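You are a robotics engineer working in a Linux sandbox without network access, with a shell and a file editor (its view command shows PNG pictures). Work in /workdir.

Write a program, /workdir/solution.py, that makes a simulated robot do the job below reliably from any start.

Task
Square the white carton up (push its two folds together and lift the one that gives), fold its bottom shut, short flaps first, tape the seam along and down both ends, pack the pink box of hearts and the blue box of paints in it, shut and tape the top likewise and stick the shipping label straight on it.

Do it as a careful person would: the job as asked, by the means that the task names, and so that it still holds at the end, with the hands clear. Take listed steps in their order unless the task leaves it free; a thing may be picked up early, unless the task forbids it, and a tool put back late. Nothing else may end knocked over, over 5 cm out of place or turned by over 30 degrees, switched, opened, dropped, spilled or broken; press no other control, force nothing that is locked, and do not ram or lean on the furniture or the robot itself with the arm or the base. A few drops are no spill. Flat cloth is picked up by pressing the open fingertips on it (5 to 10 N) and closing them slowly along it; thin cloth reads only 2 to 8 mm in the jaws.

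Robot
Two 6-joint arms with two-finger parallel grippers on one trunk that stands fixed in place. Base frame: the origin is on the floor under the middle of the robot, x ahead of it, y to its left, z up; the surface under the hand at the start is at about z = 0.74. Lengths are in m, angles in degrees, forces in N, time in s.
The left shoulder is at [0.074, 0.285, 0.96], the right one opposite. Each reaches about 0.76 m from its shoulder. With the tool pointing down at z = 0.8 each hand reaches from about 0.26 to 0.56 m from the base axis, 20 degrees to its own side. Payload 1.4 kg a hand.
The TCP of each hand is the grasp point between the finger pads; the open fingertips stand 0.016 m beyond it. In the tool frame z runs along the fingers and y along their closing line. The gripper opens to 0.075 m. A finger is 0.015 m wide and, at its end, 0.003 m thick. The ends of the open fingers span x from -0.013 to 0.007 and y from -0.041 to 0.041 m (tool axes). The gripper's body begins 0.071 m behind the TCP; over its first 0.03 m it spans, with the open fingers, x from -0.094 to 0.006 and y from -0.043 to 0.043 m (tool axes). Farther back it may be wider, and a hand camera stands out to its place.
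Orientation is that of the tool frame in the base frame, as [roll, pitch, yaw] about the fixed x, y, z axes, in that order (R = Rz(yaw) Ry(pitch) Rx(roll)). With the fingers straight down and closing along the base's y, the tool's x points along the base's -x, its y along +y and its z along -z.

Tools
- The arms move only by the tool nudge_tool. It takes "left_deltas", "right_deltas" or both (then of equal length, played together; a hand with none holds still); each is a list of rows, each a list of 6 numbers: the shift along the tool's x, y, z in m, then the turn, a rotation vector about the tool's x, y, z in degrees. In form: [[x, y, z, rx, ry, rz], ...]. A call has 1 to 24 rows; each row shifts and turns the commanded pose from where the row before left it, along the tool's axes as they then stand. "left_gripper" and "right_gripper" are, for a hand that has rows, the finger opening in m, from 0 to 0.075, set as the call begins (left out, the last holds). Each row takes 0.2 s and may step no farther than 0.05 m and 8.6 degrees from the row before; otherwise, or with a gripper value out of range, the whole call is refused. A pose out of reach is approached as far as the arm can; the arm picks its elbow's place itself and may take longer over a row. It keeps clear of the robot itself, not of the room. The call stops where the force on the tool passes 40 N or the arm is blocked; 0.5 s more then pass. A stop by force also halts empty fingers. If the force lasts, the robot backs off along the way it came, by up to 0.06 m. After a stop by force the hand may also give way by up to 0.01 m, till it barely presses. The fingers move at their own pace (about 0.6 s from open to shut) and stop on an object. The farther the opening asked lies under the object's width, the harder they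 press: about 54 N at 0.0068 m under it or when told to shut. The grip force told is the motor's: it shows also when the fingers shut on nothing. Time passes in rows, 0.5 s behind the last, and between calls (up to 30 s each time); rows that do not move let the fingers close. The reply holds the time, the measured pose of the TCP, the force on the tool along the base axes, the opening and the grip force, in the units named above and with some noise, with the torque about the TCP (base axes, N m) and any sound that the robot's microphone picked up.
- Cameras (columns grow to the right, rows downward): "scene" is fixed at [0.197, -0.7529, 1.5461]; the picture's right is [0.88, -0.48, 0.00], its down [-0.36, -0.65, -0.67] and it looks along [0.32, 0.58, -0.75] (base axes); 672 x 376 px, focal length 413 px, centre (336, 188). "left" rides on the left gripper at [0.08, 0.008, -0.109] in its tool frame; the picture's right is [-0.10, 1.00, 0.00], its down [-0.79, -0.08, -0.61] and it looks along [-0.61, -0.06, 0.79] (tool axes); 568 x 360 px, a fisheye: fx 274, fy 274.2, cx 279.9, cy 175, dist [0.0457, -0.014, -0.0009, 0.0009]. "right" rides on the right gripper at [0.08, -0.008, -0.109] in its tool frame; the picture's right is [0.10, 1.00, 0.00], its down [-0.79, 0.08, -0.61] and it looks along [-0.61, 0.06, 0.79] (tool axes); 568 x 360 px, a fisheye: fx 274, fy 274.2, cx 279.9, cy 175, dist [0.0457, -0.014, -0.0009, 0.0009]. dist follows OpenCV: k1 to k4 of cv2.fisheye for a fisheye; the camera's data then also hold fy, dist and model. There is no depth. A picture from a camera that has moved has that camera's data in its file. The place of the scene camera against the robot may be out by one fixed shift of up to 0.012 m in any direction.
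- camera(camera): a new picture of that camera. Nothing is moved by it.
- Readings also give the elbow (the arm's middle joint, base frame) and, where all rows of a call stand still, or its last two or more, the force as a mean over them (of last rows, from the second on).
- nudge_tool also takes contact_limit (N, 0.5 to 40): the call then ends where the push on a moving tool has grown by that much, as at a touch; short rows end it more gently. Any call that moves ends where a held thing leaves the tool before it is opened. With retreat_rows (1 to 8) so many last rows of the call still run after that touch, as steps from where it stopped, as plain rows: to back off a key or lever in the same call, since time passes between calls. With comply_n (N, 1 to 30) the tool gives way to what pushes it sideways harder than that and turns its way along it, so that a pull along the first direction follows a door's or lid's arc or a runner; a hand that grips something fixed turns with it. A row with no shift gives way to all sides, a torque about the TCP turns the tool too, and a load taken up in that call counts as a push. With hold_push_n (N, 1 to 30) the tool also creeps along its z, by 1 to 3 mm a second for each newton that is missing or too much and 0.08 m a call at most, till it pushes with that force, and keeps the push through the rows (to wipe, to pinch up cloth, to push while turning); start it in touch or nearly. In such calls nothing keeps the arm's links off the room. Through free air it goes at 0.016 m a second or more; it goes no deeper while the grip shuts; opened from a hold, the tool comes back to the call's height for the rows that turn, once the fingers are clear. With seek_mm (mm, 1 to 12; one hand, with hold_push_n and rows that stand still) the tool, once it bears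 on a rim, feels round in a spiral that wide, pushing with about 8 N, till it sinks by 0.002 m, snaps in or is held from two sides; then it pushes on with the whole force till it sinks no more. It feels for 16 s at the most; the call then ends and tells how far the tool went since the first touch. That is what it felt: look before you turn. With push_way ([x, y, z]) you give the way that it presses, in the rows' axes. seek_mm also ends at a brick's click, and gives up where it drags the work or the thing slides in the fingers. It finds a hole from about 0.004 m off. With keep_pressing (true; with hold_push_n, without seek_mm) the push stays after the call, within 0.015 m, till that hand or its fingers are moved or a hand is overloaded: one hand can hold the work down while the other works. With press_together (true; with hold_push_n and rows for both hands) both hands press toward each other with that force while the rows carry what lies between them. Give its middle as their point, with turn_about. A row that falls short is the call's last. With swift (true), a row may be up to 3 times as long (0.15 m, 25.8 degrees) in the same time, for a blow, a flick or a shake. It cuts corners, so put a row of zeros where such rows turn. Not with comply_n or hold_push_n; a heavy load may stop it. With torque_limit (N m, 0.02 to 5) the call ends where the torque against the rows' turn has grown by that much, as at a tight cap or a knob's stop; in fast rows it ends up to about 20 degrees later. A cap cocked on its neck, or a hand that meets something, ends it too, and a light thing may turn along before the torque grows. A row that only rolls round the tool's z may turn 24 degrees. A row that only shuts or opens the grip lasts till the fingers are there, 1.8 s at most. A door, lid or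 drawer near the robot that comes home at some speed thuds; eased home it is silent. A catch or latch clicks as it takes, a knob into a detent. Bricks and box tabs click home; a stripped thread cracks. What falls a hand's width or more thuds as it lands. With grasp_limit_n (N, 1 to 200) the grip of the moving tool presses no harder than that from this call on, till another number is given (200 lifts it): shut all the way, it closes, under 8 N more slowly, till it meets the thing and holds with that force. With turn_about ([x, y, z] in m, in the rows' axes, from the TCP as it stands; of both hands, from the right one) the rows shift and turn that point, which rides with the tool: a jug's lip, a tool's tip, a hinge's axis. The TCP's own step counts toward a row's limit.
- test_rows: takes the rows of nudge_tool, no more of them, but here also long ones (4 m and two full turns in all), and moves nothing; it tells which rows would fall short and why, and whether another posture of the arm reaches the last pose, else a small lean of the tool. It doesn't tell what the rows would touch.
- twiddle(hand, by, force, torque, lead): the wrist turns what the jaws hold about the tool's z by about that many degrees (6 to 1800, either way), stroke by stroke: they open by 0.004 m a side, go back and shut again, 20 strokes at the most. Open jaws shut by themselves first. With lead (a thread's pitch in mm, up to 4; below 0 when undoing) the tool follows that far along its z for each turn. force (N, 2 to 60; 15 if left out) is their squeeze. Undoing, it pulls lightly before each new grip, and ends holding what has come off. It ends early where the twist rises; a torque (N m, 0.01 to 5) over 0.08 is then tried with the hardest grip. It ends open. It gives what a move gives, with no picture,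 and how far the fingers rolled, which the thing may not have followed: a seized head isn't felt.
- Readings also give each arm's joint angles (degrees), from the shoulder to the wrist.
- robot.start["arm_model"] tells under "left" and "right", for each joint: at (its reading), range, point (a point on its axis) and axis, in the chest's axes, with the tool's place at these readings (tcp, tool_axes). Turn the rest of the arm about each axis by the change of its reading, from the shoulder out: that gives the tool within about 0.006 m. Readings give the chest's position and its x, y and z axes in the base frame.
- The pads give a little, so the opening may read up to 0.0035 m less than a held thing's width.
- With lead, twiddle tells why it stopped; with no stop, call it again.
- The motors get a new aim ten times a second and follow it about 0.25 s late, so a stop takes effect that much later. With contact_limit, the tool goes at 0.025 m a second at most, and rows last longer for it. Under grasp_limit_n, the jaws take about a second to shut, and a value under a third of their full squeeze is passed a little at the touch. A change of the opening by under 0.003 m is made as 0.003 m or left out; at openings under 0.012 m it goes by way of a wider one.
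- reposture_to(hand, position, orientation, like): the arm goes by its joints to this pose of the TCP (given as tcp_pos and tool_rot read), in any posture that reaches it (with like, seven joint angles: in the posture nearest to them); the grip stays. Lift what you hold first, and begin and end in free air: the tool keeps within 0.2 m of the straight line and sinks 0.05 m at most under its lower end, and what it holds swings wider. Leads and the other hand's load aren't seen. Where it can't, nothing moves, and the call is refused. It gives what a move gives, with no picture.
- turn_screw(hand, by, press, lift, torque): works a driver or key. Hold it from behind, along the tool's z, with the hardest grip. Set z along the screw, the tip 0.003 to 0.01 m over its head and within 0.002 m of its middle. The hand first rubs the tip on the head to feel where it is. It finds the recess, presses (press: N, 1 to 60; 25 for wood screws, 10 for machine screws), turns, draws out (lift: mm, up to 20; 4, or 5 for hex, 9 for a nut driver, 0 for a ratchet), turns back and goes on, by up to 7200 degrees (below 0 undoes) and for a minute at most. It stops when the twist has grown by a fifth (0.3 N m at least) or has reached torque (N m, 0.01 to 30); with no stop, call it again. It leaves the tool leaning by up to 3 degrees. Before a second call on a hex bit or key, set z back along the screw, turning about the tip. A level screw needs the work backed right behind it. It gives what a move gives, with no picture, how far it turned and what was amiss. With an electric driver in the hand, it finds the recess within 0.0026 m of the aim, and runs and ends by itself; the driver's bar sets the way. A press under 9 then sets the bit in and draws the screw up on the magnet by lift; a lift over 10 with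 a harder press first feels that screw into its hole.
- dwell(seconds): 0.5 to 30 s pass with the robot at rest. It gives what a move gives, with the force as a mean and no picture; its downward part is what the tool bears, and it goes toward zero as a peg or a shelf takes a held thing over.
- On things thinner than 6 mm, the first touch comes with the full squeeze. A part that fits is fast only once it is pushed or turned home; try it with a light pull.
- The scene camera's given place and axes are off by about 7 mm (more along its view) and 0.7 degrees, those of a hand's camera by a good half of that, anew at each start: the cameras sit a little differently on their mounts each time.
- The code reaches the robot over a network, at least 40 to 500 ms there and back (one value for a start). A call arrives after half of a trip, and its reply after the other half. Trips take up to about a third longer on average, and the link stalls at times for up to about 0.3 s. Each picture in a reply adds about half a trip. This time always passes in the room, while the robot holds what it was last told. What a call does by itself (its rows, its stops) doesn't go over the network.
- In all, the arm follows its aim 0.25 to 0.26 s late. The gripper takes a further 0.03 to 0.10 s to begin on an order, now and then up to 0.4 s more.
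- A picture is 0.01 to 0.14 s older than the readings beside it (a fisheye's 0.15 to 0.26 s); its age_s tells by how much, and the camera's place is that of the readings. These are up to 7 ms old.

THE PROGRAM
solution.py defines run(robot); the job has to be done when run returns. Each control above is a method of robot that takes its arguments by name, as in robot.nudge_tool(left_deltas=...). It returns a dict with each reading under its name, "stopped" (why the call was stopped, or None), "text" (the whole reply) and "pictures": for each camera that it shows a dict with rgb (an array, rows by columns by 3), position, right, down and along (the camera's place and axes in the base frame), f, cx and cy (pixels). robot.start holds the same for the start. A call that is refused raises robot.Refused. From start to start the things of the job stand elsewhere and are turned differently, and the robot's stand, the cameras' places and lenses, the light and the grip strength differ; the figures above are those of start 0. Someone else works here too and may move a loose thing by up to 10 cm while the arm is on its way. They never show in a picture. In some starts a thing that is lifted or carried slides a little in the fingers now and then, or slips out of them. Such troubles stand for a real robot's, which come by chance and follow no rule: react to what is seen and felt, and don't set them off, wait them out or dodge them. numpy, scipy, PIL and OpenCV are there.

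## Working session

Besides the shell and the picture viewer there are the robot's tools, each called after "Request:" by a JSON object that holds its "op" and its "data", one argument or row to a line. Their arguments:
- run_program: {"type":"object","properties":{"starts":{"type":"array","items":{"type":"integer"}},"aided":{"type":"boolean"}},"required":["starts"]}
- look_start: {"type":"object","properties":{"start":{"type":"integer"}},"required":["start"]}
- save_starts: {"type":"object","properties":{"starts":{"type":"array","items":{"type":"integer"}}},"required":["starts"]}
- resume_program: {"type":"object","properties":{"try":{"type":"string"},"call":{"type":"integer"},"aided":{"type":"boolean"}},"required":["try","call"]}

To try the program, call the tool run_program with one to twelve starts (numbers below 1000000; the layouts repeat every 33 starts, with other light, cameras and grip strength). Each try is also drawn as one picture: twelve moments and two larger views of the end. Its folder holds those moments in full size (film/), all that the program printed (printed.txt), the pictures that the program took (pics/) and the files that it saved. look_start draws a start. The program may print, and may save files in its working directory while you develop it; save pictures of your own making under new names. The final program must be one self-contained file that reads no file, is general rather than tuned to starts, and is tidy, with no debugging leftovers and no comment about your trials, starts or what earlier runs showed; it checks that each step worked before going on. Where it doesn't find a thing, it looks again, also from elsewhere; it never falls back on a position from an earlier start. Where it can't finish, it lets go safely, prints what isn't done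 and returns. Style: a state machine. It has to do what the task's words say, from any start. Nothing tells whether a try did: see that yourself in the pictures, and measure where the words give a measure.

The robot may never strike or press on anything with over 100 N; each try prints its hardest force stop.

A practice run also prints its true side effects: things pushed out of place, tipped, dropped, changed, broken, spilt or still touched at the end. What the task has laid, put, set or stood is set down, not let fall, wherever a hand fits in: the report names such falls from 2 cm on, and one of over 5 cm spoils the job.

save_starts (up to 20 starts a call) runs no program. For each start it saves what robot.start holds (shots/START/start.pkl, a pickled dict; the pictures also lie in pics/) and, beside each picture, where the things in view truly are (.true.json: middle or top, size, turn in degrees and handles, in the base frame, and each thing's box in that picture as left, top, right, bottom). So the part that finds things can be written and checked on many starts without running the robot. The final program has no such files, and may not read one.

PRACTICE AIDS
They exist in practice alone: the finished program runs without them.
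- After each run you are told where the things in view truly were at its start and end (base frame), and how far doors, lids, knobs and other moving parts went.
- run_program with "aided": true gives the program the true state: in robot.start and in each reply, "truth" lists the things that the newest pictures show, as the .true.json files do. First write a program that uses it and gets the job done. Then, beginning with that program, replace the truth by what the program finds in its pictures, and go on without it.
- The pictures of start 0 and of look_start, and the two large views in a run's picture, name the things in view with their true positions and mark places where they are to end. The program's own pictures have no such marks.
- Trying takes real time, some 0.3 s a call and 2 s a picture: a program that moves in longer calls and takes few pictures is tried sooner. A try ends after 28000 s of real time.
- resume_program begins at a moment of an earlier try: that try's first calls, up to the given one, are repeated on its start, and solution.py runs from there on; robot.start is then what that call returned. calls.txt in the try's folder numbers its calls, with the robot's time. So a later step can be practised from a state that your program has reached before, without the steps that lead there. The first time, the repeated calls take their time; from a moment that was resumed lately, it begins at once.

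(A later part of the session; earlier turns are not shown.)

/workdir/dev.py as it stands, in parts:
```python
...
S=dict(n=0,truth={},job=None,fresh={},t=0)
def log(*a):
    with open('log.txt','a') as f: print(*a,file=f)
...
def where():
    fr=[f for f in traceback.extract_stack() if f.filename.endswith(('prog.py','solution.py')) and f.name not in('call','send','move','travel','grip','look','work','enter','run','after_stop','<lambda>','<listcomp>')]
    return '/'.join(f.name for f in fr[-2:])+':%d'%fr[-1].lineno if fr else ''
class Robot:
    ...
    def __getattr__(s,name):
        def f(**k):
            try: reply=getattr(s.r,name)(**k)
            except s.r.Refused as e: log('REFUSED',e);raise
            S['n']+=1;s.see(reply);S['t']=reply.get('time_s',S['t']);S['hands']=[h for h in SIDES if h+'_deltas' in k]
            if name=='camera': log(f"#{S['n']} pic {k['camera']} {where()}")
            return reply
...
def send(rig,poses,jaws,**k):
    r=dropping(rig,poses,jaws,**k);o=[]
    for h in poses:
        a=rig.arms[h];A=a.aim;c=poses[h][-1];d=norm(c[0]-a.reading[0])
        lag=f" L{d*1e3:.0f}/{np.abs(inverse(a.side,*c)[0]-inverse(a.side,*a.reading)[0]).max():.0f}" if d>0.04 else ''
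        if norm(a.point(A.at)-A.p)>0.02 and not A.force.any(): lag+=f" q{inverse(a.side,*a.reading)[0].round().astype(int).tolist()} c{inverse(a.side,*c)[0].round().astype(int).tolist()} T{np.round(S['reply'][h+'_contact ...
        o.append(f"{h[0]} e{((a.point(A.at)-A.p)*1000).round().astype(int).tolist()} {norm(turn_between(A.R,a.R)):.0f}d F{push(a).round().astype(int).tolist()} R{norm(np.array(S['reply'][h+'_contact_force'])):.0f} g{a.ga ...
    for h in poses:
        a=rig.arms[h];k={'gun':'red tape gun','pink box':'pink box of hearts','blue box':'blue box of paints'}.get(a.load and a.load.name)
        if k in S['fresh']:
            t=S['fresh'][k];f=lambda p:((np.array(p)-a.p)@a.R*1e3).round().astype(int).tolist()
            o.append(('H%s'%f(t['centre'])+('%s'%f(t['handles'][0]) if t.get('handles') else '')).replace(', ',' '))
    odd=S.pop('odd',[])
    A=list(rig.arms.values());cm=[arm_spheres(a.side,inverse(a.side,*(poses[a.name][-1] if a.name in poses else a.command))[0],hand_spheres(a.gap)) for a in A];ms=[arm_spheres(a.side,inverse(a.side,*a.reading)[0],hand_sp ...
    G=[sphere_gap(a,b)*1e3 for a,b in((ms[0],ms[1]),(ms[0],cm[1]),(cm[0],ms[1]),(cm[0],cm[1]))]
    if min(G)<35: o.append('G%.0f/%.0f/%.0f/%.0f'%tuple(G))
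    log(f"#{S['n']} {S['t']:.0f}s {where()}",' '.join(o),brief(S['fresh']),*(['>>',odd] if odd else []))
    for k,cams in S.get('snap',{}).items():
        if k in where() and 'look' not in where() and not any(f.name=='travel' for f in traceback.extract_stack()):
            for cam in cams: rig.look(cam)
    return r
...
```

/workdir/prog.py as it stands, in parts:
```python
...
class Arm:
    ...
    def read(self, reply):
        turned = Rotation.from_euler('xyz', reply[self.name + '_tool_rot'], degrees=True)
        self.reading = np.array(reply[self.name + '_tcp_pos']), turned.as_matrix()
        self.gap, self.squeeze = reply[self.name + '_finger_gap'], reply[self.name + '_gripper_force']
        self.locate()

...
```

View /workdir/v/b.png

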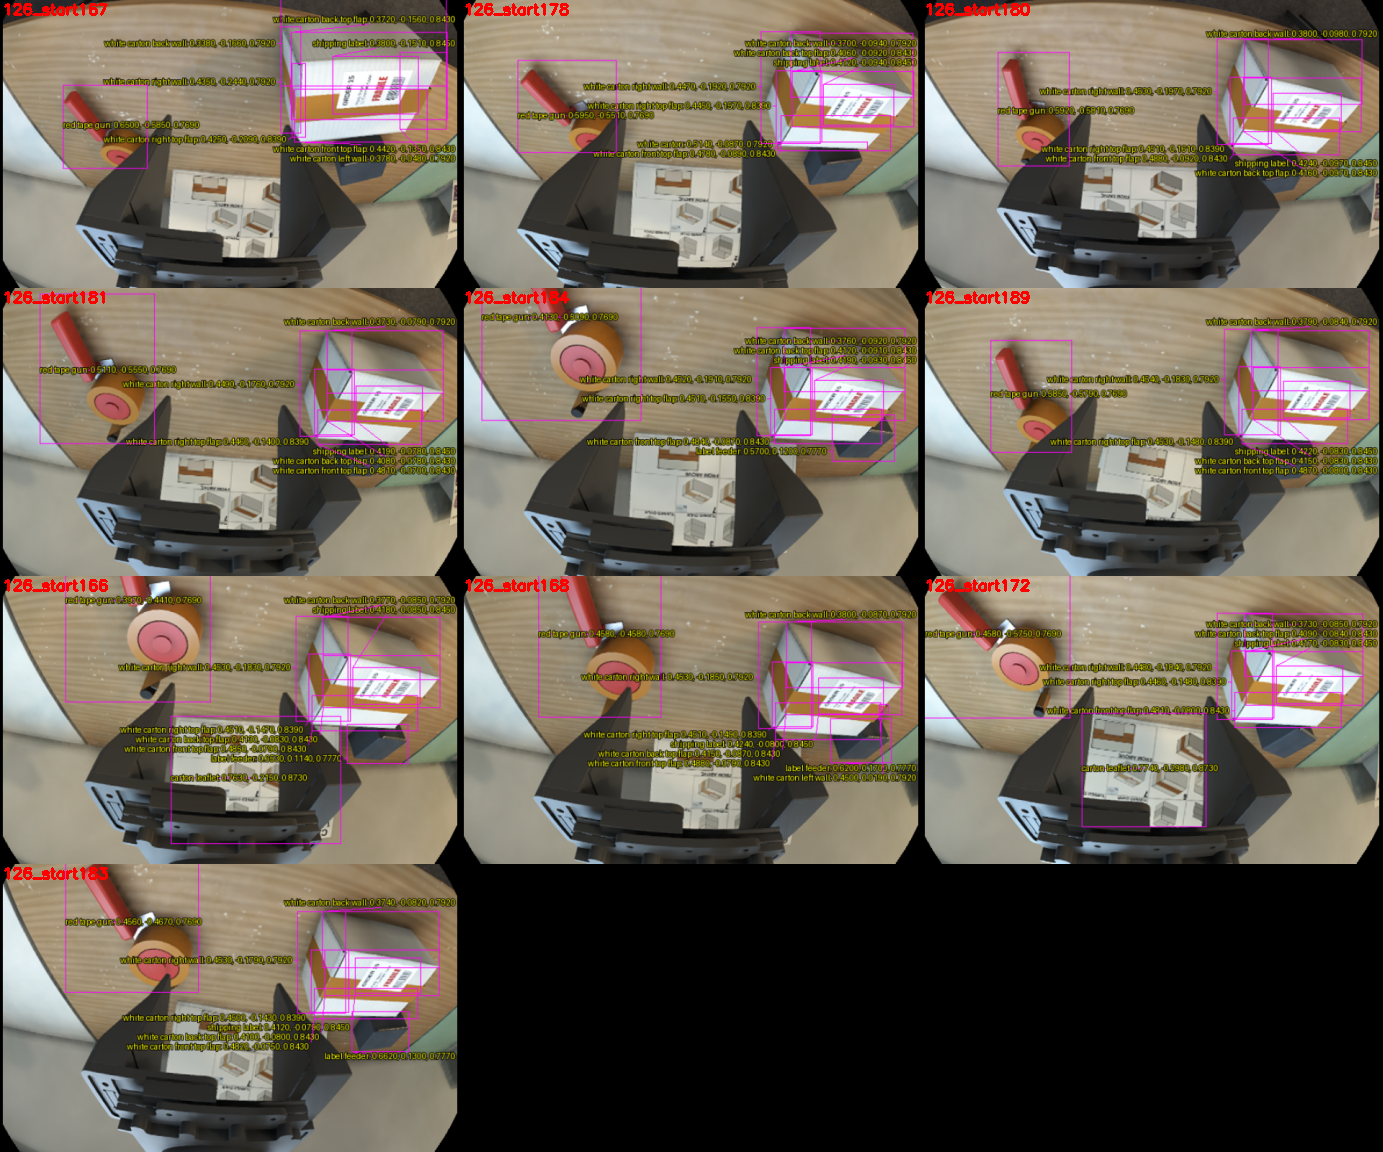

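```bash
cd /workdir && for s in 179 188; do ls runs/126_start$s/pics | grep png | tail -12 | tr '\n' ' '; echo; ls -la --time-style=full-iso runs/126_start$s/.link | tail -5; ls runs/126_start$s/.link | wc -l; done; python3 - <<'E'
import cv2,glob,numpy as np
rows=[]
for s in (179,188):
    fs=sorted(glob.glob(f'runs/126_start{s}/pics/*.png'))[-6:]
    ims=[]
    for f in fs:
        im=cv2.resize(cv2.imread(f),(500,300));cv2.putText(im,f'{s} '+f.split('/')[-1],(2,14),0,0.5,(0,0,255),2);ims.append(im)
    rows+=[np.hstack(ims[:3]),np.hstack(ims[3:])]
cv2.imwrite('v/a.png',np.vstack(rows))
E
```

```text
651_right.png 652_scene.png 654_left.png 657_right.png 660_left.png 662_left.png 665_scene.png 666_left.png 667_right.png 677_left.png 678_scene.png 679_right.png 
-rw-r--r-- 1 agent agent    62 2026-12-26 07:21:44.569439820 +0000 call97
-rw-r--r-- 1 agent agent    61 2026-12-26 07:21:45.504836043 +0000 call98
-rw-r--r-- 1 agent agent    62 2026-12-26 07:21:47.383949715 +0000 call99
-rw-r--r-- 1 agent agent     6 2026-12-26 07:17:40.439780389 +0000 pid
-rw-r--r-- 1 agent agent     0 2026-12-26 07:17:42.059937987 +0000 up
1326
597_right.png 609_scene.png 610_left.png 611_right.png 614_left.png 616_left.png 619_scene.png 620_left.png 621_right.png 631_left.png 632_scene.png 633_right.png 
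-rw-r--r-- 1 agent agent    62 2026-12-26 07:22:09.826648346 +0000 call97
-rw-r--r-- 1 agent agent    61 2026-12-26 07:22:10.503950820 +0000 call98
-rw-r--r-- 1 agent agent    62 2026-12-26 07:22:11.571473586 +0000 call99
-rw-r--r-- 1 agent agent     6 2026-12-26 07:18:09.931793205 +0000 pid
-rw-r--r-- 1 agent agent     0 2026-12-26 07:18:10.411939342 +0000 up
1224
```

View /workdir/v/a.png

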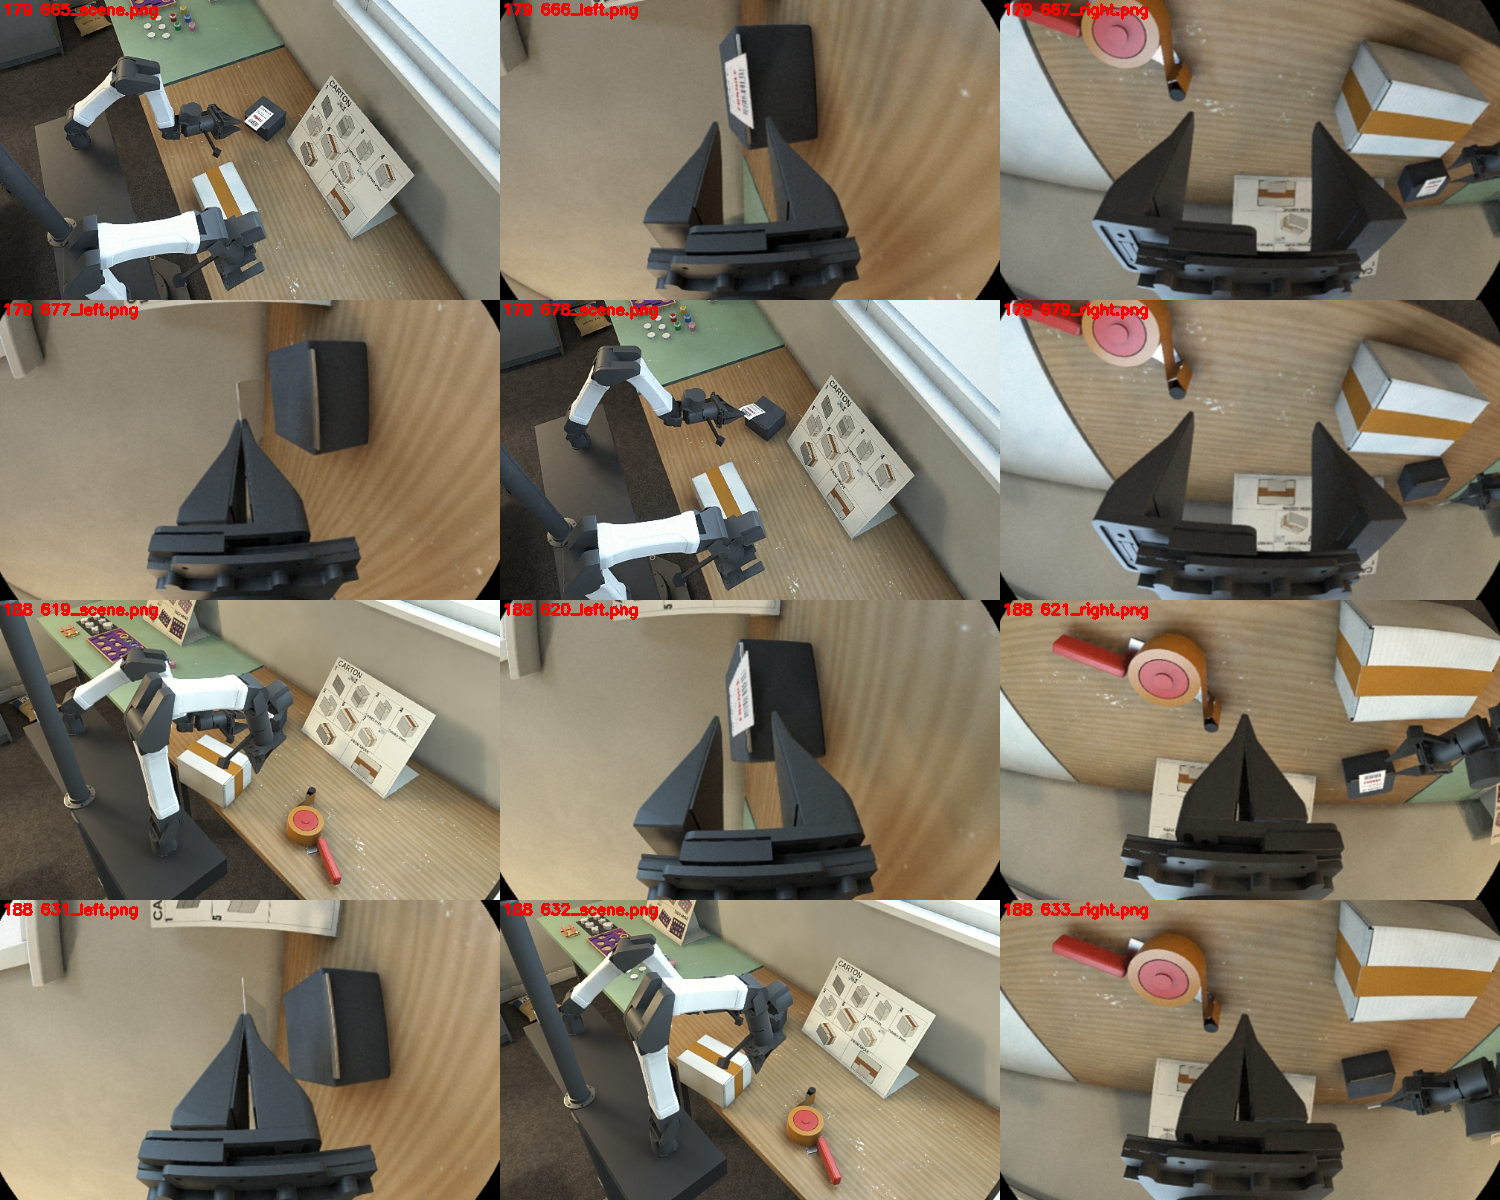

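```bash
cd /workdir && ls -ld --time-style=full-iso runs/126_start*/pics runs/126_start*/printed.txt | awk '{print $7,$9}' | sort; ./rs "" "" "most=7"; cat solution.py
```

```text
07:39:07.147999422 runs/126_start188/printed.txt
07:40:14.744028256 runs/126_start188/pics
07:40:36.621858007 runs/126_start183/pics
07:40:40.696003894 runs/126_start183/printed.txt
07:41:09.939480154 runs/126_start184/pics
07:41:13.648005469 runs/126_start184/printed.txt
07:41:39.133424216 runs/126_start180/pics
07:41:43.552353861 runs/126_start180/printed.txt
07:41:55.688639135 runs/126_start172/pics
07:41:59.800007676 runs/126_start172/printed.txt
07:42:15.212522338 runs/126_start166/pics
07:42:19.708008628 runs/126_start166/printed.txt
07:42:26.552580566 runs/126_start168/pics
07:42:30.092208410 runs/126_start168/printed.txt
07:42:43.886557726 runs/126_start189/pics
07:42:48.621100491 runs/126_start189/printed.txt
07:42:59.108386628 runs/126_start179/pics
07:43:14.062492071 runs/126_start167/pics
07:43:18.004342645 runs/126_start167/printed.txt
07:43:25.064058165 runs/126_start181/pics
07:43:28.825885010 runs/126_start181/printed.txt
07:48:50.009158010 runs/126_start178/pics
07:48:55.780399840 runs/126_start178/printed.txt
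07:54:49.952994477 runs/126_start179/printed.txt
import sys; sys.path.insert(0,'/workdir')
from dev import *
def run(robot): go(robot,most=7)
```

```bash
cd /workdir && for s in 179 188; do echo == $s; ls -l --time-style=full-iso runs/126_start$s/.link | awk '$9 ~ /^call/ {print substr($7,1,10),$5,$9}' | sort | tail -24; done; sed -n '/== #613/,/== #633/p' runs/125_start134/log.txt | cut -c1-60
```

```text
== 179
07:42:56.7 62 call639
07:42:57.9 62 call640
07:43:01.4 3168 call641
07:43:09.2 413 call642
07:43:10.9 1859 call643
07:43:14.7 259 call644
07:43:16.0 256 call645
07:43:17.4 679 call646
07:43:19.7 671 call647
07:43:22.5 674 call648
07:43:25.4 545 call649
07:43:28.0 926 call650
07:43:31.9 391 call651
07:43:34.4 284 call652
07:43:36.3 921 call653
07:43:39.8 349 call654
07:43:42.3 814 call655
07:43:44.6 684 call656
07:43:46.6 397 call657
07:44:53.1 1583 call658
07:54:49.9 601 call659
07:58:56.9 167 call660
08:01:54.3 167 call661
08:05:39.8 2914 call662
== 188
07:40:05.5 547 call588
07:40:07.3 690 call589
07:40:09.0 967 call590
07:40:11.1 61 call591
07:40:12.3 62 call592
07:40:13.3 62 call593
07:40:17.9 2603 call594
07:40:24.9 3262 call595
07:40:30.3 293 call596
07:40:31.5 257 call597
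07:40:32.7 263 call598
07:40:34.0 678 call599
07:40:35.9 668 call600
07:40:38.6 680 call601
07:40:41.5 550 call602
07:40:44.4 935 call603
07:40:47.8 391 call604
07:40:49.8 287 call605
07:40:51.7 926 call606
07:40:55.6 345 call607
07:40:57.9 811 call608
07:41:01.1 667 call609
07:41:03.6 396 call610
07:42:35.2 2784 call611
== #613 1176s lay_label
#614 pic scene measure/pictures:1640
#615 pic right measure/pictures:1640
   fit card sr s0.89 [407, -149, -75, 90, 90, 90, 86, 88] +-
#617 1185s lay_label/lay:2834 l e[-6 -1 2] 1d F[-1 3 0] R3 g
#618 1189s lay_label/lay:2834 r e[0 -1 -2] 1d F[0 0 1] R4 g0
#619 1190s lay_label/lay:2836 l e[-3 -2 2] 0d F[1 0 0] R2 g0
#620 1191s lay_label/lay:2836 l e[0 0 -3] 0d F[0 2 0] R2 g0 
#621 1193s lay_label/lay:2838 l e[1 0 4] 0d F[0 1 0] R2 g0 |
#622 1195s lay_label/lay:2838 l e[1 -1 3] 0d F[0 1 0] R2 g0 
#623 1197s lay_label/lay:2838 l e[1 -2 20] 3d F[-1 2 -3] R5 
#624 1198s lay/dab:2827 r e[0 1 -1] 0d F[0 0 0] R1 g36 G35/3
#625 1201s lay/dab:2828 r e[0 -1 2] 1d F[1 0 -6] R9 g36 G33/
#626 1202s lay_label/lay:2842 r e[-2 -1 -4] 0d F[-1 0 2] R2 
#627 1203s lay/dab:2827 r e[-2 -1 -2] 0d F[0 0 1] R3 g36 G14
#628 1205s lay/dab:2828 r e[-1 -2 5] 0d F[1 0 -8] R11 g36 G1
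#629 1207s lay_label/lay:2844 l e[2 -3 13] 4d F[-1 2 -4] R8 
#630 1209s lay_label/lay:2845 l e[-1 -3 4] 2d F[0 2 -2] R6 g
#631 1211s lay_label/lay:2846 l e[-3 4 -12] 2d F[-1 1 0] R6 
#632 1212s lay_label/lay:2847 r e[2 1 0] 0d F[0 0 1] R2 g36 
#633 1217s lay_label/lay:2848 l e[3 0 2] 1d F[1 0 0] R2 g12 
== #633 1217s smooth_label
```

```bash
cd /workdir && for d in runs/*; do [ -f $d/film.png ] || echo nofilm $d $(ls -a $d | tr '\n' ' ' | cut -c1-80); done; echo; grep -l "The label is turned" runs/*/printed.txt | wc -l; for f in $(grep -l "== #.* smooth_label" runs/1[0-2]*/log.txt); do echo $f $(grep -B5 -m1 "== #.* smooth_label" $f | head -5 | sed 's/.* L[0-9]* -*[0-9]* \([0-9]*\) y[-0-9]* \(t[0-9]*\) z\[\([0-9.]*\), \([0-9.]*\)\].*/\2:\4/' | cut -c1-14 | tr '\n' ' '); done | cut -c6-120 | tail -60; grep -n "^LABEL\|^TAPE" prog.py
```

```text
nofilm runs/126_start179 . .. .link pics printed.txt solution.py
nofilm runs/126_start188 . .. .link pics printed.txt solution.py

88
101_start49/log.txt t0:0.853 t0:0.845 t0:0.845 t0:0.845 t0:0.845
101_start51/log.txt t5:0.858 t5:0.848 t5:0.848 t0:0.846 t0:0.846
101_start53/log.txt t0:0.854 t0:0.846 t0:0.846 t0:0.846 t0:0.846
103_start50/log.txt t0:0.854 t0:0.845 t0:0.845 t0:0.845 t0:0.845
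103_start52/log.txt t0:0.854 t0:0.847 t0:0.847 t0:0.847 t0:0.847
103_start56/log.txt t9:0.863 t7:0.851 t5:0.849 t0:0.845 t0:0.845
103_start60/log.txt t0:0.857 t0:0.846 t0:0.846 t0:0.846 t0:0.846
103_start63/log.txt t11:0.858 t9:0.854 t8:0.853 t1:0.846 t1:0.846
103_start64/log.txt t0:0.855 t0:0.847 t0:0.847 t0:0.847 t0:0.847
103_start65/log.txt t0:0.854 t0:0.846 t0:0.846 t0:0.846 t0:0.846
106_start66/log.txt t9:0.858 t7:0.852 t5:0.849 t0:0.846 t0:0.846
106_start69/log.txt t0:0.855 t0:0.847 t0:0.847 t0:0.846 t0:0.846
106_start70/log.txt t0:0.854 t0:0.846 t0:0.846 t0:0.846 t0:0.846
106_start71/log.txt t0:0.855 t0:0.847 t0:0.847 t0:0.847 t0:0.847
106_start72/log.txt t0:0.855 t0:0.845 t0:0.845 t0:0.845 t0:0.845
106_start73/log.txt t0:0.855 t0:0.847 t0:0.847 t0:0.847 t0:0.847
106_start74/log.txt t0:0.854 t0:0.847 t0:0.847 t0:0.847 t0:0.847
106_start75/log.txt t0:0.856 t0:0.845 t0:0.845 t0:0.845 t0:0.845
106_start76/log.txt t0:0.854 t0:0.847 t0:0.847 t0:0.847 t0:0.847
106_start77/log.txt t0:0.853 t0:0.845 t0:0.845 t0:0.845 t0:0.845
111_start84/log.txt t4:0.856 t4:0.849 t4:0.849 t0:0.845 t0:0.845
111_start86/log.txt t0:0.854 t0:0.845 t0:0.845 t0:0.845 t0:0.845
111_start87/log.txt t0:0.858 t0:0.847 t0:0.847 t0:0.847 t0:0.847
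111_start91/log.txt t0:0.855 t0:0.845 t0:0.845 t0:0.845 t0:0.845
111_start92/log.txt t0:0.857 t0:0.846 t0:0.846 t0:0.846 t0:0.846
111_start93/log.txt t0:0.856 t0:0.845 t0:0.845 t0:0.845 t0:0.845
111_start94/log.txt t0:0.857 t0:0.846 t0:0.846 t0:0.846 t0:0.846
111_start95/log.txt t5:0.857 t5:0.849 t5:0.849 t0:0.846 t0:0.846
111_start96/log.txt t9:0.859 t7:0.852 t5:0.849 t0:0.845 t0:0.845
111_start97/log.txt t0:0.853 t0:0.845 t0:0.845 t0:0.845 t0:0.845
111_start98/log.txt t0:0.853 t0:0.845 t0:0.845 t0:0.845 t0:0.845
116_start100/log.txt t0:0.854 t0:0.847 t0:0.847 t0:0.847 t0:0.847
116_start101/log.txt t6:0.863 t6:0.85 t6:0.85 t0:0.845 t0:0.845
116_start102/log.txt t0:0.852 t0:0.846 t0:0.846 t0:0.846 t0:0.846
116_start103/log.txt t0:0.854 t0:0.847 t0:0.847 t0:0.847 t0:0.847
116_start105/log.txt t6:0.858 t6:0.851 t6:0.851 t0:0.845 t0:0.845
116_start106/log.txt t0:0.854 t0:0.847 t0:0.847 t0:0.847 t0:0.847
116_start119/log.txt t0:0.86 t0:0.845 t0:0.845 t0:0.845 t0:0.845
116_start120/log.txt t0:0.855 t0:0.847 t0:0.847 t0:0.847 t0:0.847
116_start127/log.txt t4:0.858 t4:0.848 t4:0.848 t0:0.845 t0:0.845
116_start99/log.txt t5:0.858 t5:0.849 t5:0.849 t0:0.845 t0:0.845
124_start132/log.txt t6:0.857 t6:0.85 t6:0.85 t0:0.845 t0:0.845
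124_start134/log.txt t0:0.858 t7:0.852 t7:0.852 t0:0.846 t0:0.846
124_start136/log.txt t0:0.855 t0:0.846 t0:0.846 t0:0.846 t0:0.846
124_start137/log.txt t0:0.854 t0:0.846 t0:0.846 t0:0.846 t0:0.846
124_start138/log.txt t0:0.853 t0:0.845 t0:0.845 t0:0.845 t0:0.845
124_start143/log.txt t0:0.854 t0:0.845 t0:0.845 t0:0.845 t0:0.845
124_start149/log.txt t0:0.857 t0:0.845 t0:0.845 t0:0.845 t0:0.845
124_start152/log.txt t0:0.853 t0:0.845 t0:0.845 t0:0.845 t0:0.845
124_start154/log.txt t5:0.858 t5:0.849 t5:0.849 t0:0.846 t0:0.846
124_start155/log.txt t9:0.863 t6:0.85 t6:0.85 t0:0.845 t0:0.845
124_start158/log.txt t0:0.853 t0:0.847 t0:0.847 t0:0.847 t0:0.847
124_start159/log.txt t0:0.857 t0:0.846 t0:0.846 t0:0.846 t0:0.846
125_start134/log.txt t8:0.869 t7:0.852 t7:0.852 t0:0.845 t0:0.845
1156:LABEL = vec(0.1, 0.06, 0)
2716:LABEL_ACROSS = -0.028
```

```bash
cd /workdir && python3 - <<'E'
s=open('dev.py').read()
s=s.replace("""            try: reply=getattr(s.r,name)(**k)
            except s.r.Refused as e: log('REFUSED',e);raise
""","""            t0=os.times().elapsed
            try: reply=getattr(s.r,name)(**k)
            except s.r.Refused as e: log('REFUSED',e);raise
            S['wall']=os.times().elapsed-t0
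""")
s=s.replace("""    log(f"#{S['n']} {S['t']:.0f}s {where()}",' '.join(o),""","""    if 'label' in S.get('state',''): o.append('W%.1f'%S['wall'])
    log(f"#{S['n']} {S['t']:.0f}s {where()}",' '.join(o),""")
s=s.replace("""    for k,cams in S.get('snap',{}).items():""","""    if 'label' in S.get('state','') and S['wall']>40 and not S.get('slow'):
        S['slow']=1;log('SLOW',S['fresh'].get('shipping label'));raise Halt
    for k,cams in S.get('snap',{}).items():""")
open('dev.py','w').write(s)
E
python3 -c "import dev"; ./rs "" "" "most=7,stop='put_gun_back'"
```

```text
(no output)
```

Request:
{"op": "run_program", "data": {
  "starts": [179,188,212,221],
  "aided": true
}}

```text
start 179: the program ran to its end; ended at 1274 s after 591 calls; force stops 0; side effects: none; picture: runs/127_start179/film.png
truly, at the start (base frame, m): white carton middle [0.435, -0.037, 0.742], turned -33.0 degrees; pink box of hearts middle [0.532, 0.217, 0.76], turned -95.0 degrees; white carton inside top [0.41, -0.074, 0.813], turned -33.0 degrees; blue box of paints middle [0.376, 0.25, 0.757], turned -27.0 degrees; shipping label middle [0.684, 0.168, 0.815], turned -67.0 degrees; white carton left bottom flap middle [0.365, -0.09, 0.748], turned to 0.0 degrees (shut 90.0, open 0.0); white carton front bottom flap middle [0.388, -0.109, 0.742], turned to 0.0 degrees (shut 90.0, open 0.0); white carton left wall middle [0.409, -0.02, 0.748], turned to 2.0 degrees (shut 90.0, open 0.0); white carton back bottom flap middle [0.505, -0.185, 0.751], turned to 0.0 degrees (shut 90.0, open 0.0); white carton left top flap middle [0.454, 0.049, 0.748], turned to 0.0 degrees (shut 90.0, open 0.0); white carton front top flap middle [0.481, 0.036, 0.742], turned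 to 0.0 degrees (shut 90.0, open 0.0); white carton back wall middle [0.552, -0.112, 0.751], turned to 178.0 degrees (shut 90.0, open 0.0); white carton back top flap middle [0.599, -0.04, 0.751], turned to 0.0 degrees (shut 90.0, open 0.0); red tape gun middle [0.563, -0.381, 0.769], turned 20.0 degrees
truly, at the end (base frame, m): white carton middle [0.526, -0.07, 0.792], turned -85.0 degrees; shipping label middle [0.426, -0.076, 0.845], turned -175.0 degrees; white carton back top flap middle [0.418, -0.08, 0.843], turned to 90.1 degrees (shut 90.0, open 0.0); white carton right top flap middle [0.46, -0.142, 0.839], turned to 89.8 degrees (shut 90.0, open 0.0); white carton front top flap middle [0.49, -0.073, 0.843], turned to 90.1 degrees (shut 90.0, open 0.0); white carton left top flap middle [0.449, -0.011, 0.839], turned to 89.8 degrees (shut 90.0, open 0.0); white carton back wall middle [0.383, -0.083, 0.792], turned to 90.4 degrees (shut 90.0, open 0.0); white carton right wall middle [0.463, -0.178, 0.792], turned to 89.6 degrees (shut 90.0, open 0.0); white carton left wall middle [0.446, 0.025, 0.792], turned to 89.6 degrees (shut 90.0, open 0.0); label feeder middle [0.714, 0.181, 0.777], turned -67.0 degrees
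truly, parts that move: white carton left bottom flap turns from 90 (shut) to 0 (open) degrees: 0 at the start, 0 to 111.5 on the way, 89.7 at the end; white carton front bottom flap turns from 90 (shut) to 0 (open) degrees: 0 at the start, -7.1 to 90.3 on the way, 90 at the end; white carton left wall turns from 90 (shut) to 0 (open) degrees: 2 at the start, 2 to 135 on the way, 89.6 at the end; white carton back bottom flap turns from 90 (shut) to 0 (open) degrees: 0 at the start, -1.5 to 90.3 on the way, 90 at the end; white carton left top flap turns from 90 (shut) to 0 (open) degrees: 0 at the start, -0.2 to 102.8 on the way, 89.8 at the end; white carton front top flap turns from 90 (shut) to 0 (open) degrees: 0 at the start, -1.2 to 90.3 on the way, 90.1 at the end; white carton back wall turns from 90 (shut) to 0 (open) degrees: 178 at the start, 45 to 178 on the way, 90.4 at the end; white carton back top flap turns from 90 (shut) to 0 (open) degrees: 0 at the start, -0.8 to 90.3 on the way, 90.1 at the end
Tape at the bottom, on the right wall, the seam and the left wall: [0.062 0.199 0.058] m
Tape at the top, on the right wall, the seam and the left wall: [0.08  0.199 0.08 ] m
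The label is turned by 1 degrees and lies 0.003 m from its goal.

start 188: the program ran to its end; ended at 1403 s after 702 calls; force stops 0; side effects: none; picture: runs/127_start188/film.png
truly, at the start (base frame, m): white carton middle [0.438, -0.3, 0.742], turned -63.0 degrees; pink box of hearts middle [0.38, -0.03, 0.76], turned 106.0 degrees; white carton inside top [0.399, -0.321, 0.813], turned -63.0 degrees; blue box of paints middle [0.452, 0.182, 0.757], turned -158.0 degrees; shipping label middle [0.68, -0.022, 0.815], turned -62.0 degrees; white carton left bottom flap middle [0.351, -0.312, 0.748], turned to 0.0 degrees (shut 90.0, open 0.0); white carton front bottom flap middle [0.362, -0.34, 0.742], turned to 0.0 degrees (shut 90.0, open 0.0); white carton left wall middle [0.424, -0.274, 0.748], turned to 2.0 degrees (shut 90.0, open 0.0); white carton back bottom flap middle [0.426, -0.464, 0.751], turned to 0.0 degrees (shut 90.0, open 0.0); white carton left top flap middle [0.498, -0.236, 0.748], turned to 0.0 degrees (shut 90.0, open 0.0); white carton back wall middle [0.503, -0.425, 0.751], turned to 178.0 degrees (shut 90.0, open 0.0); white carton front top flap middle [0.515, -0.261, 0.742], turned to 0.0 degrees (shut 90.0, open 0.0); white carton back top flap middle [0.579, -0.385, 0.751], turned to 0.0 degrees (shut 90.0, open 0.0)
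truly, at the end (base frame, m): white carton middle [0.435, -0.096, 0.792], turned -79.0 degrees; shipping label middle [0.337, -0.108, 0.845], turned -170.0 degrees; white carton back top flap middle [0.329, -0.116, 0.843], turned to 90.0 degrees (shut 90.0, open 0.0); white carton front top flap middle [0.4, -0.103, 0.843], turned to 90.0 degrees (shut 90.0, open 0.0); white carton right top flap middle [0.377, -0.175, 0.839], turned to 89.7 degrees (shut 90.0, open 0.0); white carton left top flap middle [0.352, -0.044, 0.839], turned to 89.7 degrees (shut 90.0, open 0.0); white carton back wall middle [0.294, -0.123, 0.792], turned to 90.1 degrees (shut 90.0, open 0.0); white carton right wall middle [0.383, -0.21, 0.792], turned to 89.9 degrees (shut 90.0, open 0.0)
truly, parts that move: white carton left bottom flap turns from 90 (shut) to 0 (open) degrees: 0 at the start, 0 to 112.1 on the way, 89.7 at the end; white carton front bottom flap turns from 90 (shut) to 0 (open) degrees: 0 at the start, -4.3 to 90.3 on the way, 90 at the end; white carton left wall turns from 90 (shut) to 0 (open) degrees: 2 at the start, 2 to 135 on the way, 89.9 at the end; white carton back bottom flap turns from 90 (shut) to 0 (open) degrees: 0 at the start, -2.4 to 90.3 on the way, 89.9 at the end; white carton left top flap turns from 90 (shut) to 0 (open) degrees: 0 at the start, -1.3 to 102.8 on the way, 89.7 at the end; white carton back wall turns from 90 (shut) to 0 (open) degrees: 178 at the start, 45 to 178 on the way, 90.1 at the end; white carton front top flap turns from 90 (shut) to 0 (open) degrees: 0 at the start, -0.5 to 90.3 on the way, 90 at the end; white carton back top flap turns from 90 (shut) to 0 (open) degrees: 0 at the start, 0 to 90.3 on the way, 90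 at the end
Tape at the bottom, on the right wall, the seam and the left wall: [0.058 0.199 0.066] m
Tape at the top, on the right wall, the seam and the left wall: [0.    0.199 0.08 ] m
Tape at the top, on the right wall, the seam and the left wall: [0.08  0.199 0.08 ] m
The label is turned by -1 degrees and lies 0.007 m from its goal.

start 212: the program ran to its end; ended at 1188 s after 628 calls; force stops 0; side effects: none; picture: runs/127_start212/film.png
truly, at the start (base frame, m): white carton middle [0.435, -0.037, 0.742], turned -33.0 degrees; pink box of hearts middle [0.532, 0.217, 0.76], turned -95.0 degrees; white carton inside top [0.41, -0.074, 0.813], turned -33.0 degrees; blue box of paints middle [0.376, 0.25, 0.757], turned -27.0 degrees; shipping label middle [0.684, 0.168, 0.815], turned -67.0 degrees; white carton left bottom flap middle [0.365, -0.09, 0.748], turned to 0.0 degrees (shut 90.0, open 0.0); white carton front bottom flap middle [0.388, -0.109, 0.742], turned to 0.0 degrees (shut 90.0, open 0.0); white carton left wall middle [0.409, -0.02, 0.748], turned to 2.0 degrees (shut 90.0, open 0.0); white carton back bottom flap middle [0.505, -0.185, 0.751], turned to 0.0 degrees (shut 90.0, open 0.0); white carton left top flap middle [0.454, 0.049, 0.748], turned to 0.0 degrees (shut 90.0, open 0.0); white carton front top flap middle [0.481, 0.036, 0.742], turned to 0.0 degrees (shut 90.0, open 0.0); white carton back wall middle [0.552, -0.112, 0.751], turned to 178.0 degrees (shut 90.0, open 0.0); white carton back top flap middle [0.599, -0.04, 0.751], turned to 0.0 degrees (shut 90.0, open 0.0); red tape gun middle [0.563, -0.381, 0.769], turned 20.0 degrees
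truly, at the end (base frame, m): white carton middle [0.521, -0.078, 0.792], turned -89.0 degrees; shipping label middle [0.42, -0.08, 0.845], turned -178.0 degrees; white carton back top flap middle [0.414, -0.086, 0.843], turned to 90.2 degrees (shut 90.0, open 0.0); white carton right top flap middle [0.45, -0.149, 0.839], turned to 89.8 degrees (shut 90.0, open 0.0); white carton back wall middle [0.378, -0.087, 0.792], turned to 92.5 degrees (shut 90.0, open 0.0); white carton left top flap middle [0.45, -0.016, 0.839], turned to 89.8 degrees (shut 90.0, open 0.0); white carton front top flap middle [0.486, -0.079, 0.843], turned to 90.1 degrees (shut 90.0, open 0.0); white carton right wall middle [0.452, -0.184, 0.792], turned to 87.5 degrees (shut 90.0, open 0.0); white carton left wall middle [0.447, 0.019, 0.792], turned to 87.5 degrees (shut 90.0, open 0.0); label feeder middle [0.715, 0.181, 0.777], turned -67.0 degrees
truly, parts that move: white carton left bottom flap turns from 90 (shut) to 0 (open) degrees: 0 at the start, 0 to 112.3 on the way, 89.7 at the end; white carton front bottom flap turns from 90 (shut) to 0 (open) degrees: 0 at the start, -3.3 to 90.3 on the way, 90 at the end; white carton left wall turns from 90 (shut) to 0 (open) degrees: 2 at the start, 2 to 135.1 on the way, 87.5 at the end; white carton back bottom flap turns from 90 (shut) to 0 (open) degrees: 0 at the start, -1.5 to 90.3 on the way, 90 at the end; white carton left top flap turns from 90 (shut) to 0 (open) degrees: 0 at the start, -1.4 to 102.8 on the way, 89.8 at the end; white carton front top flap turns from 90 (shut) to 0 (open) degrees: 0 at the start, -1.3 to 90.3 on the way, 90.1 at the end; white carton back wall turns from 90 (shut) to 0 (open) degrees: 178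 at the start, 45 to 178 on the way, 92.5 at the end; white carton back top flap turns from 90 (shut) to 0 (open) degrees: 0 at the start, 0 to 90.3 on the way, 90.2 at the end
Tape at the bottom, on the right wall, the seam and the left wall: [0.061 0.199 0.059] m
Tape at the top, on the right wall, the seam and the left wall: [0.08  0.199 0.08 ] m
The label is turned by 1 degrees and lies 0.003 m from its goal.

start 221: the program ran to its end; ended at 1311 s after 640 calls; force stops 0; side effects: none; picture: runs/127_start221/film.png
truly, at the start (base frame, m): white carton middle [0.438, -0.3, 0.742], turned -63.0 degrees; pink box of hearts middle [0.38, -0.03, 0.76], turned 106.0 degrees; white carton inside top [0.399, -0.321, 0.813], turned -63.0 degrees; blue box of paints middle [0.452, 0.182, 0.757], turned -158.0 degrees; shipping label middle [0.68, -0.022, 0.815], turned -62.0 degrees; white carton left bottom flap middle [0.351, -0.312, 0.748], turned to 0.0 degrees (shut 90.0, open 0.0); white carton front bottom flap middle [0.362, -0.34, 0.742], turned to 0.0 degrees (shut 90.0, open 0.0); white carton left wall middle [0.424, -0.274, 0.748], turned to 2.0 degrees (shut 90.0, open 0.0); white carton left top flap middle [0.498, -0.236, 0.748], turned to 0.0 degrees (shut 90.0, open 0.0); white carton back bottom flap middle [0.426, -0.464, 0.751], turned to 0.0 degrees (shut 90.0, open 0.0); white carton front top flap middle [0.515, -0.261, 0.742], turned to 0.0 degrees (shut 90.0, open 0.0); white carton back wall middle [0.503, -0.425, 0.751], turned to 178.0 degrees (shut 90.0, open 0.0); white carton back top flap middle [0.579, -0.385, 0.751], turned to 0.0 degrees (shut 90.0, open 0.0)
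truly, at the end (base frame, m): white carton middle [0.432, -0.097, 0.792], turned -79.0 degrees; shipping label middle [0.332, -0.113, 0.845], turned -169.0 degrees; white carton back top flap middle [0.326, -0.118, 0.843], turned to 90.1 degrees (shut 90.0, open 0.0); white carton left top flap middle [0.35, -0.046, 0.839], turned to 89.8 degrees (shut 90.0, open 0.0); white carton front top flap middle [0.397, -0.104, 0.843], turned to 90.0 degrees (shut 90.0, open 0.0); white carton right top flap middle [0.374, -0.176, 0.839], turned to 89.8 degrees (shut 90.0, open 0.0); white carton back wall middle [0.291, -0.125, 0.792], turned to 90.3 degrees (shut 90.0, open 0.0); white carton left wall middle [0.343, -0.011, 0.792], turned to 89.7 degrees (shut 90.0, open 0.0); white carton right wall middle [0.381, -0.211, 0.792], turned to 89.7 degrees (shut 90.0, open 0.0); red tape gun middle [0.444, -0.49, 0.769], turned 62.0 degrees
truly, parts that move: white carton left bottom flap turns from 90 (shut) to 0 (open) degrees: 0 at the start, 0 to 123.7 on the way, 89.7 at the end; white carton front bottom flap turns from 90 (shut) to 0 (open) degrees: 0 at the start, -1.1 to 90.3 on the way, 90 at the end; white carton left wall turns from 90 (shut) to 0 (open) degrees: 2 at the start, 2 to 135 on the way, 89.7 at the end; white carton left top flap turns from 90 (shut) to 0 (open) degrees: 0 at the start, -0.4 to 102.8 on the way, 89.8 at the end; white carton back bottom flap turns from 90 (shut) to 0 (open) degrees: 0 at the start, -1.5 to 90.3 on the way, 89.9 at the end; white carton front top flap turns from 90 (shut) to 0 (open) degrees: 0 at the start, -1 to 90.3 on the way, 90 at the end; white carton back wall turns from 90 (shut) to 0 (open) degrees: 178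 at the start, 45 to 178 on the way, 90.3 at the end; white carton back top flap turns from 90 (shut) to 0 (open) degrees: 0 at the start, 0 to 90.3 on the way, 90.1 at the end
Tape at the bottom, on the right wall, the seam and the left wall: [0.061 0.199 0.058] m
Tape at the top, on the right wall, the seam and the left wall: [0.08  0.199 0.08 ] m
The label is turned by -1 degrees and lies 0.005 m from its goal.
```

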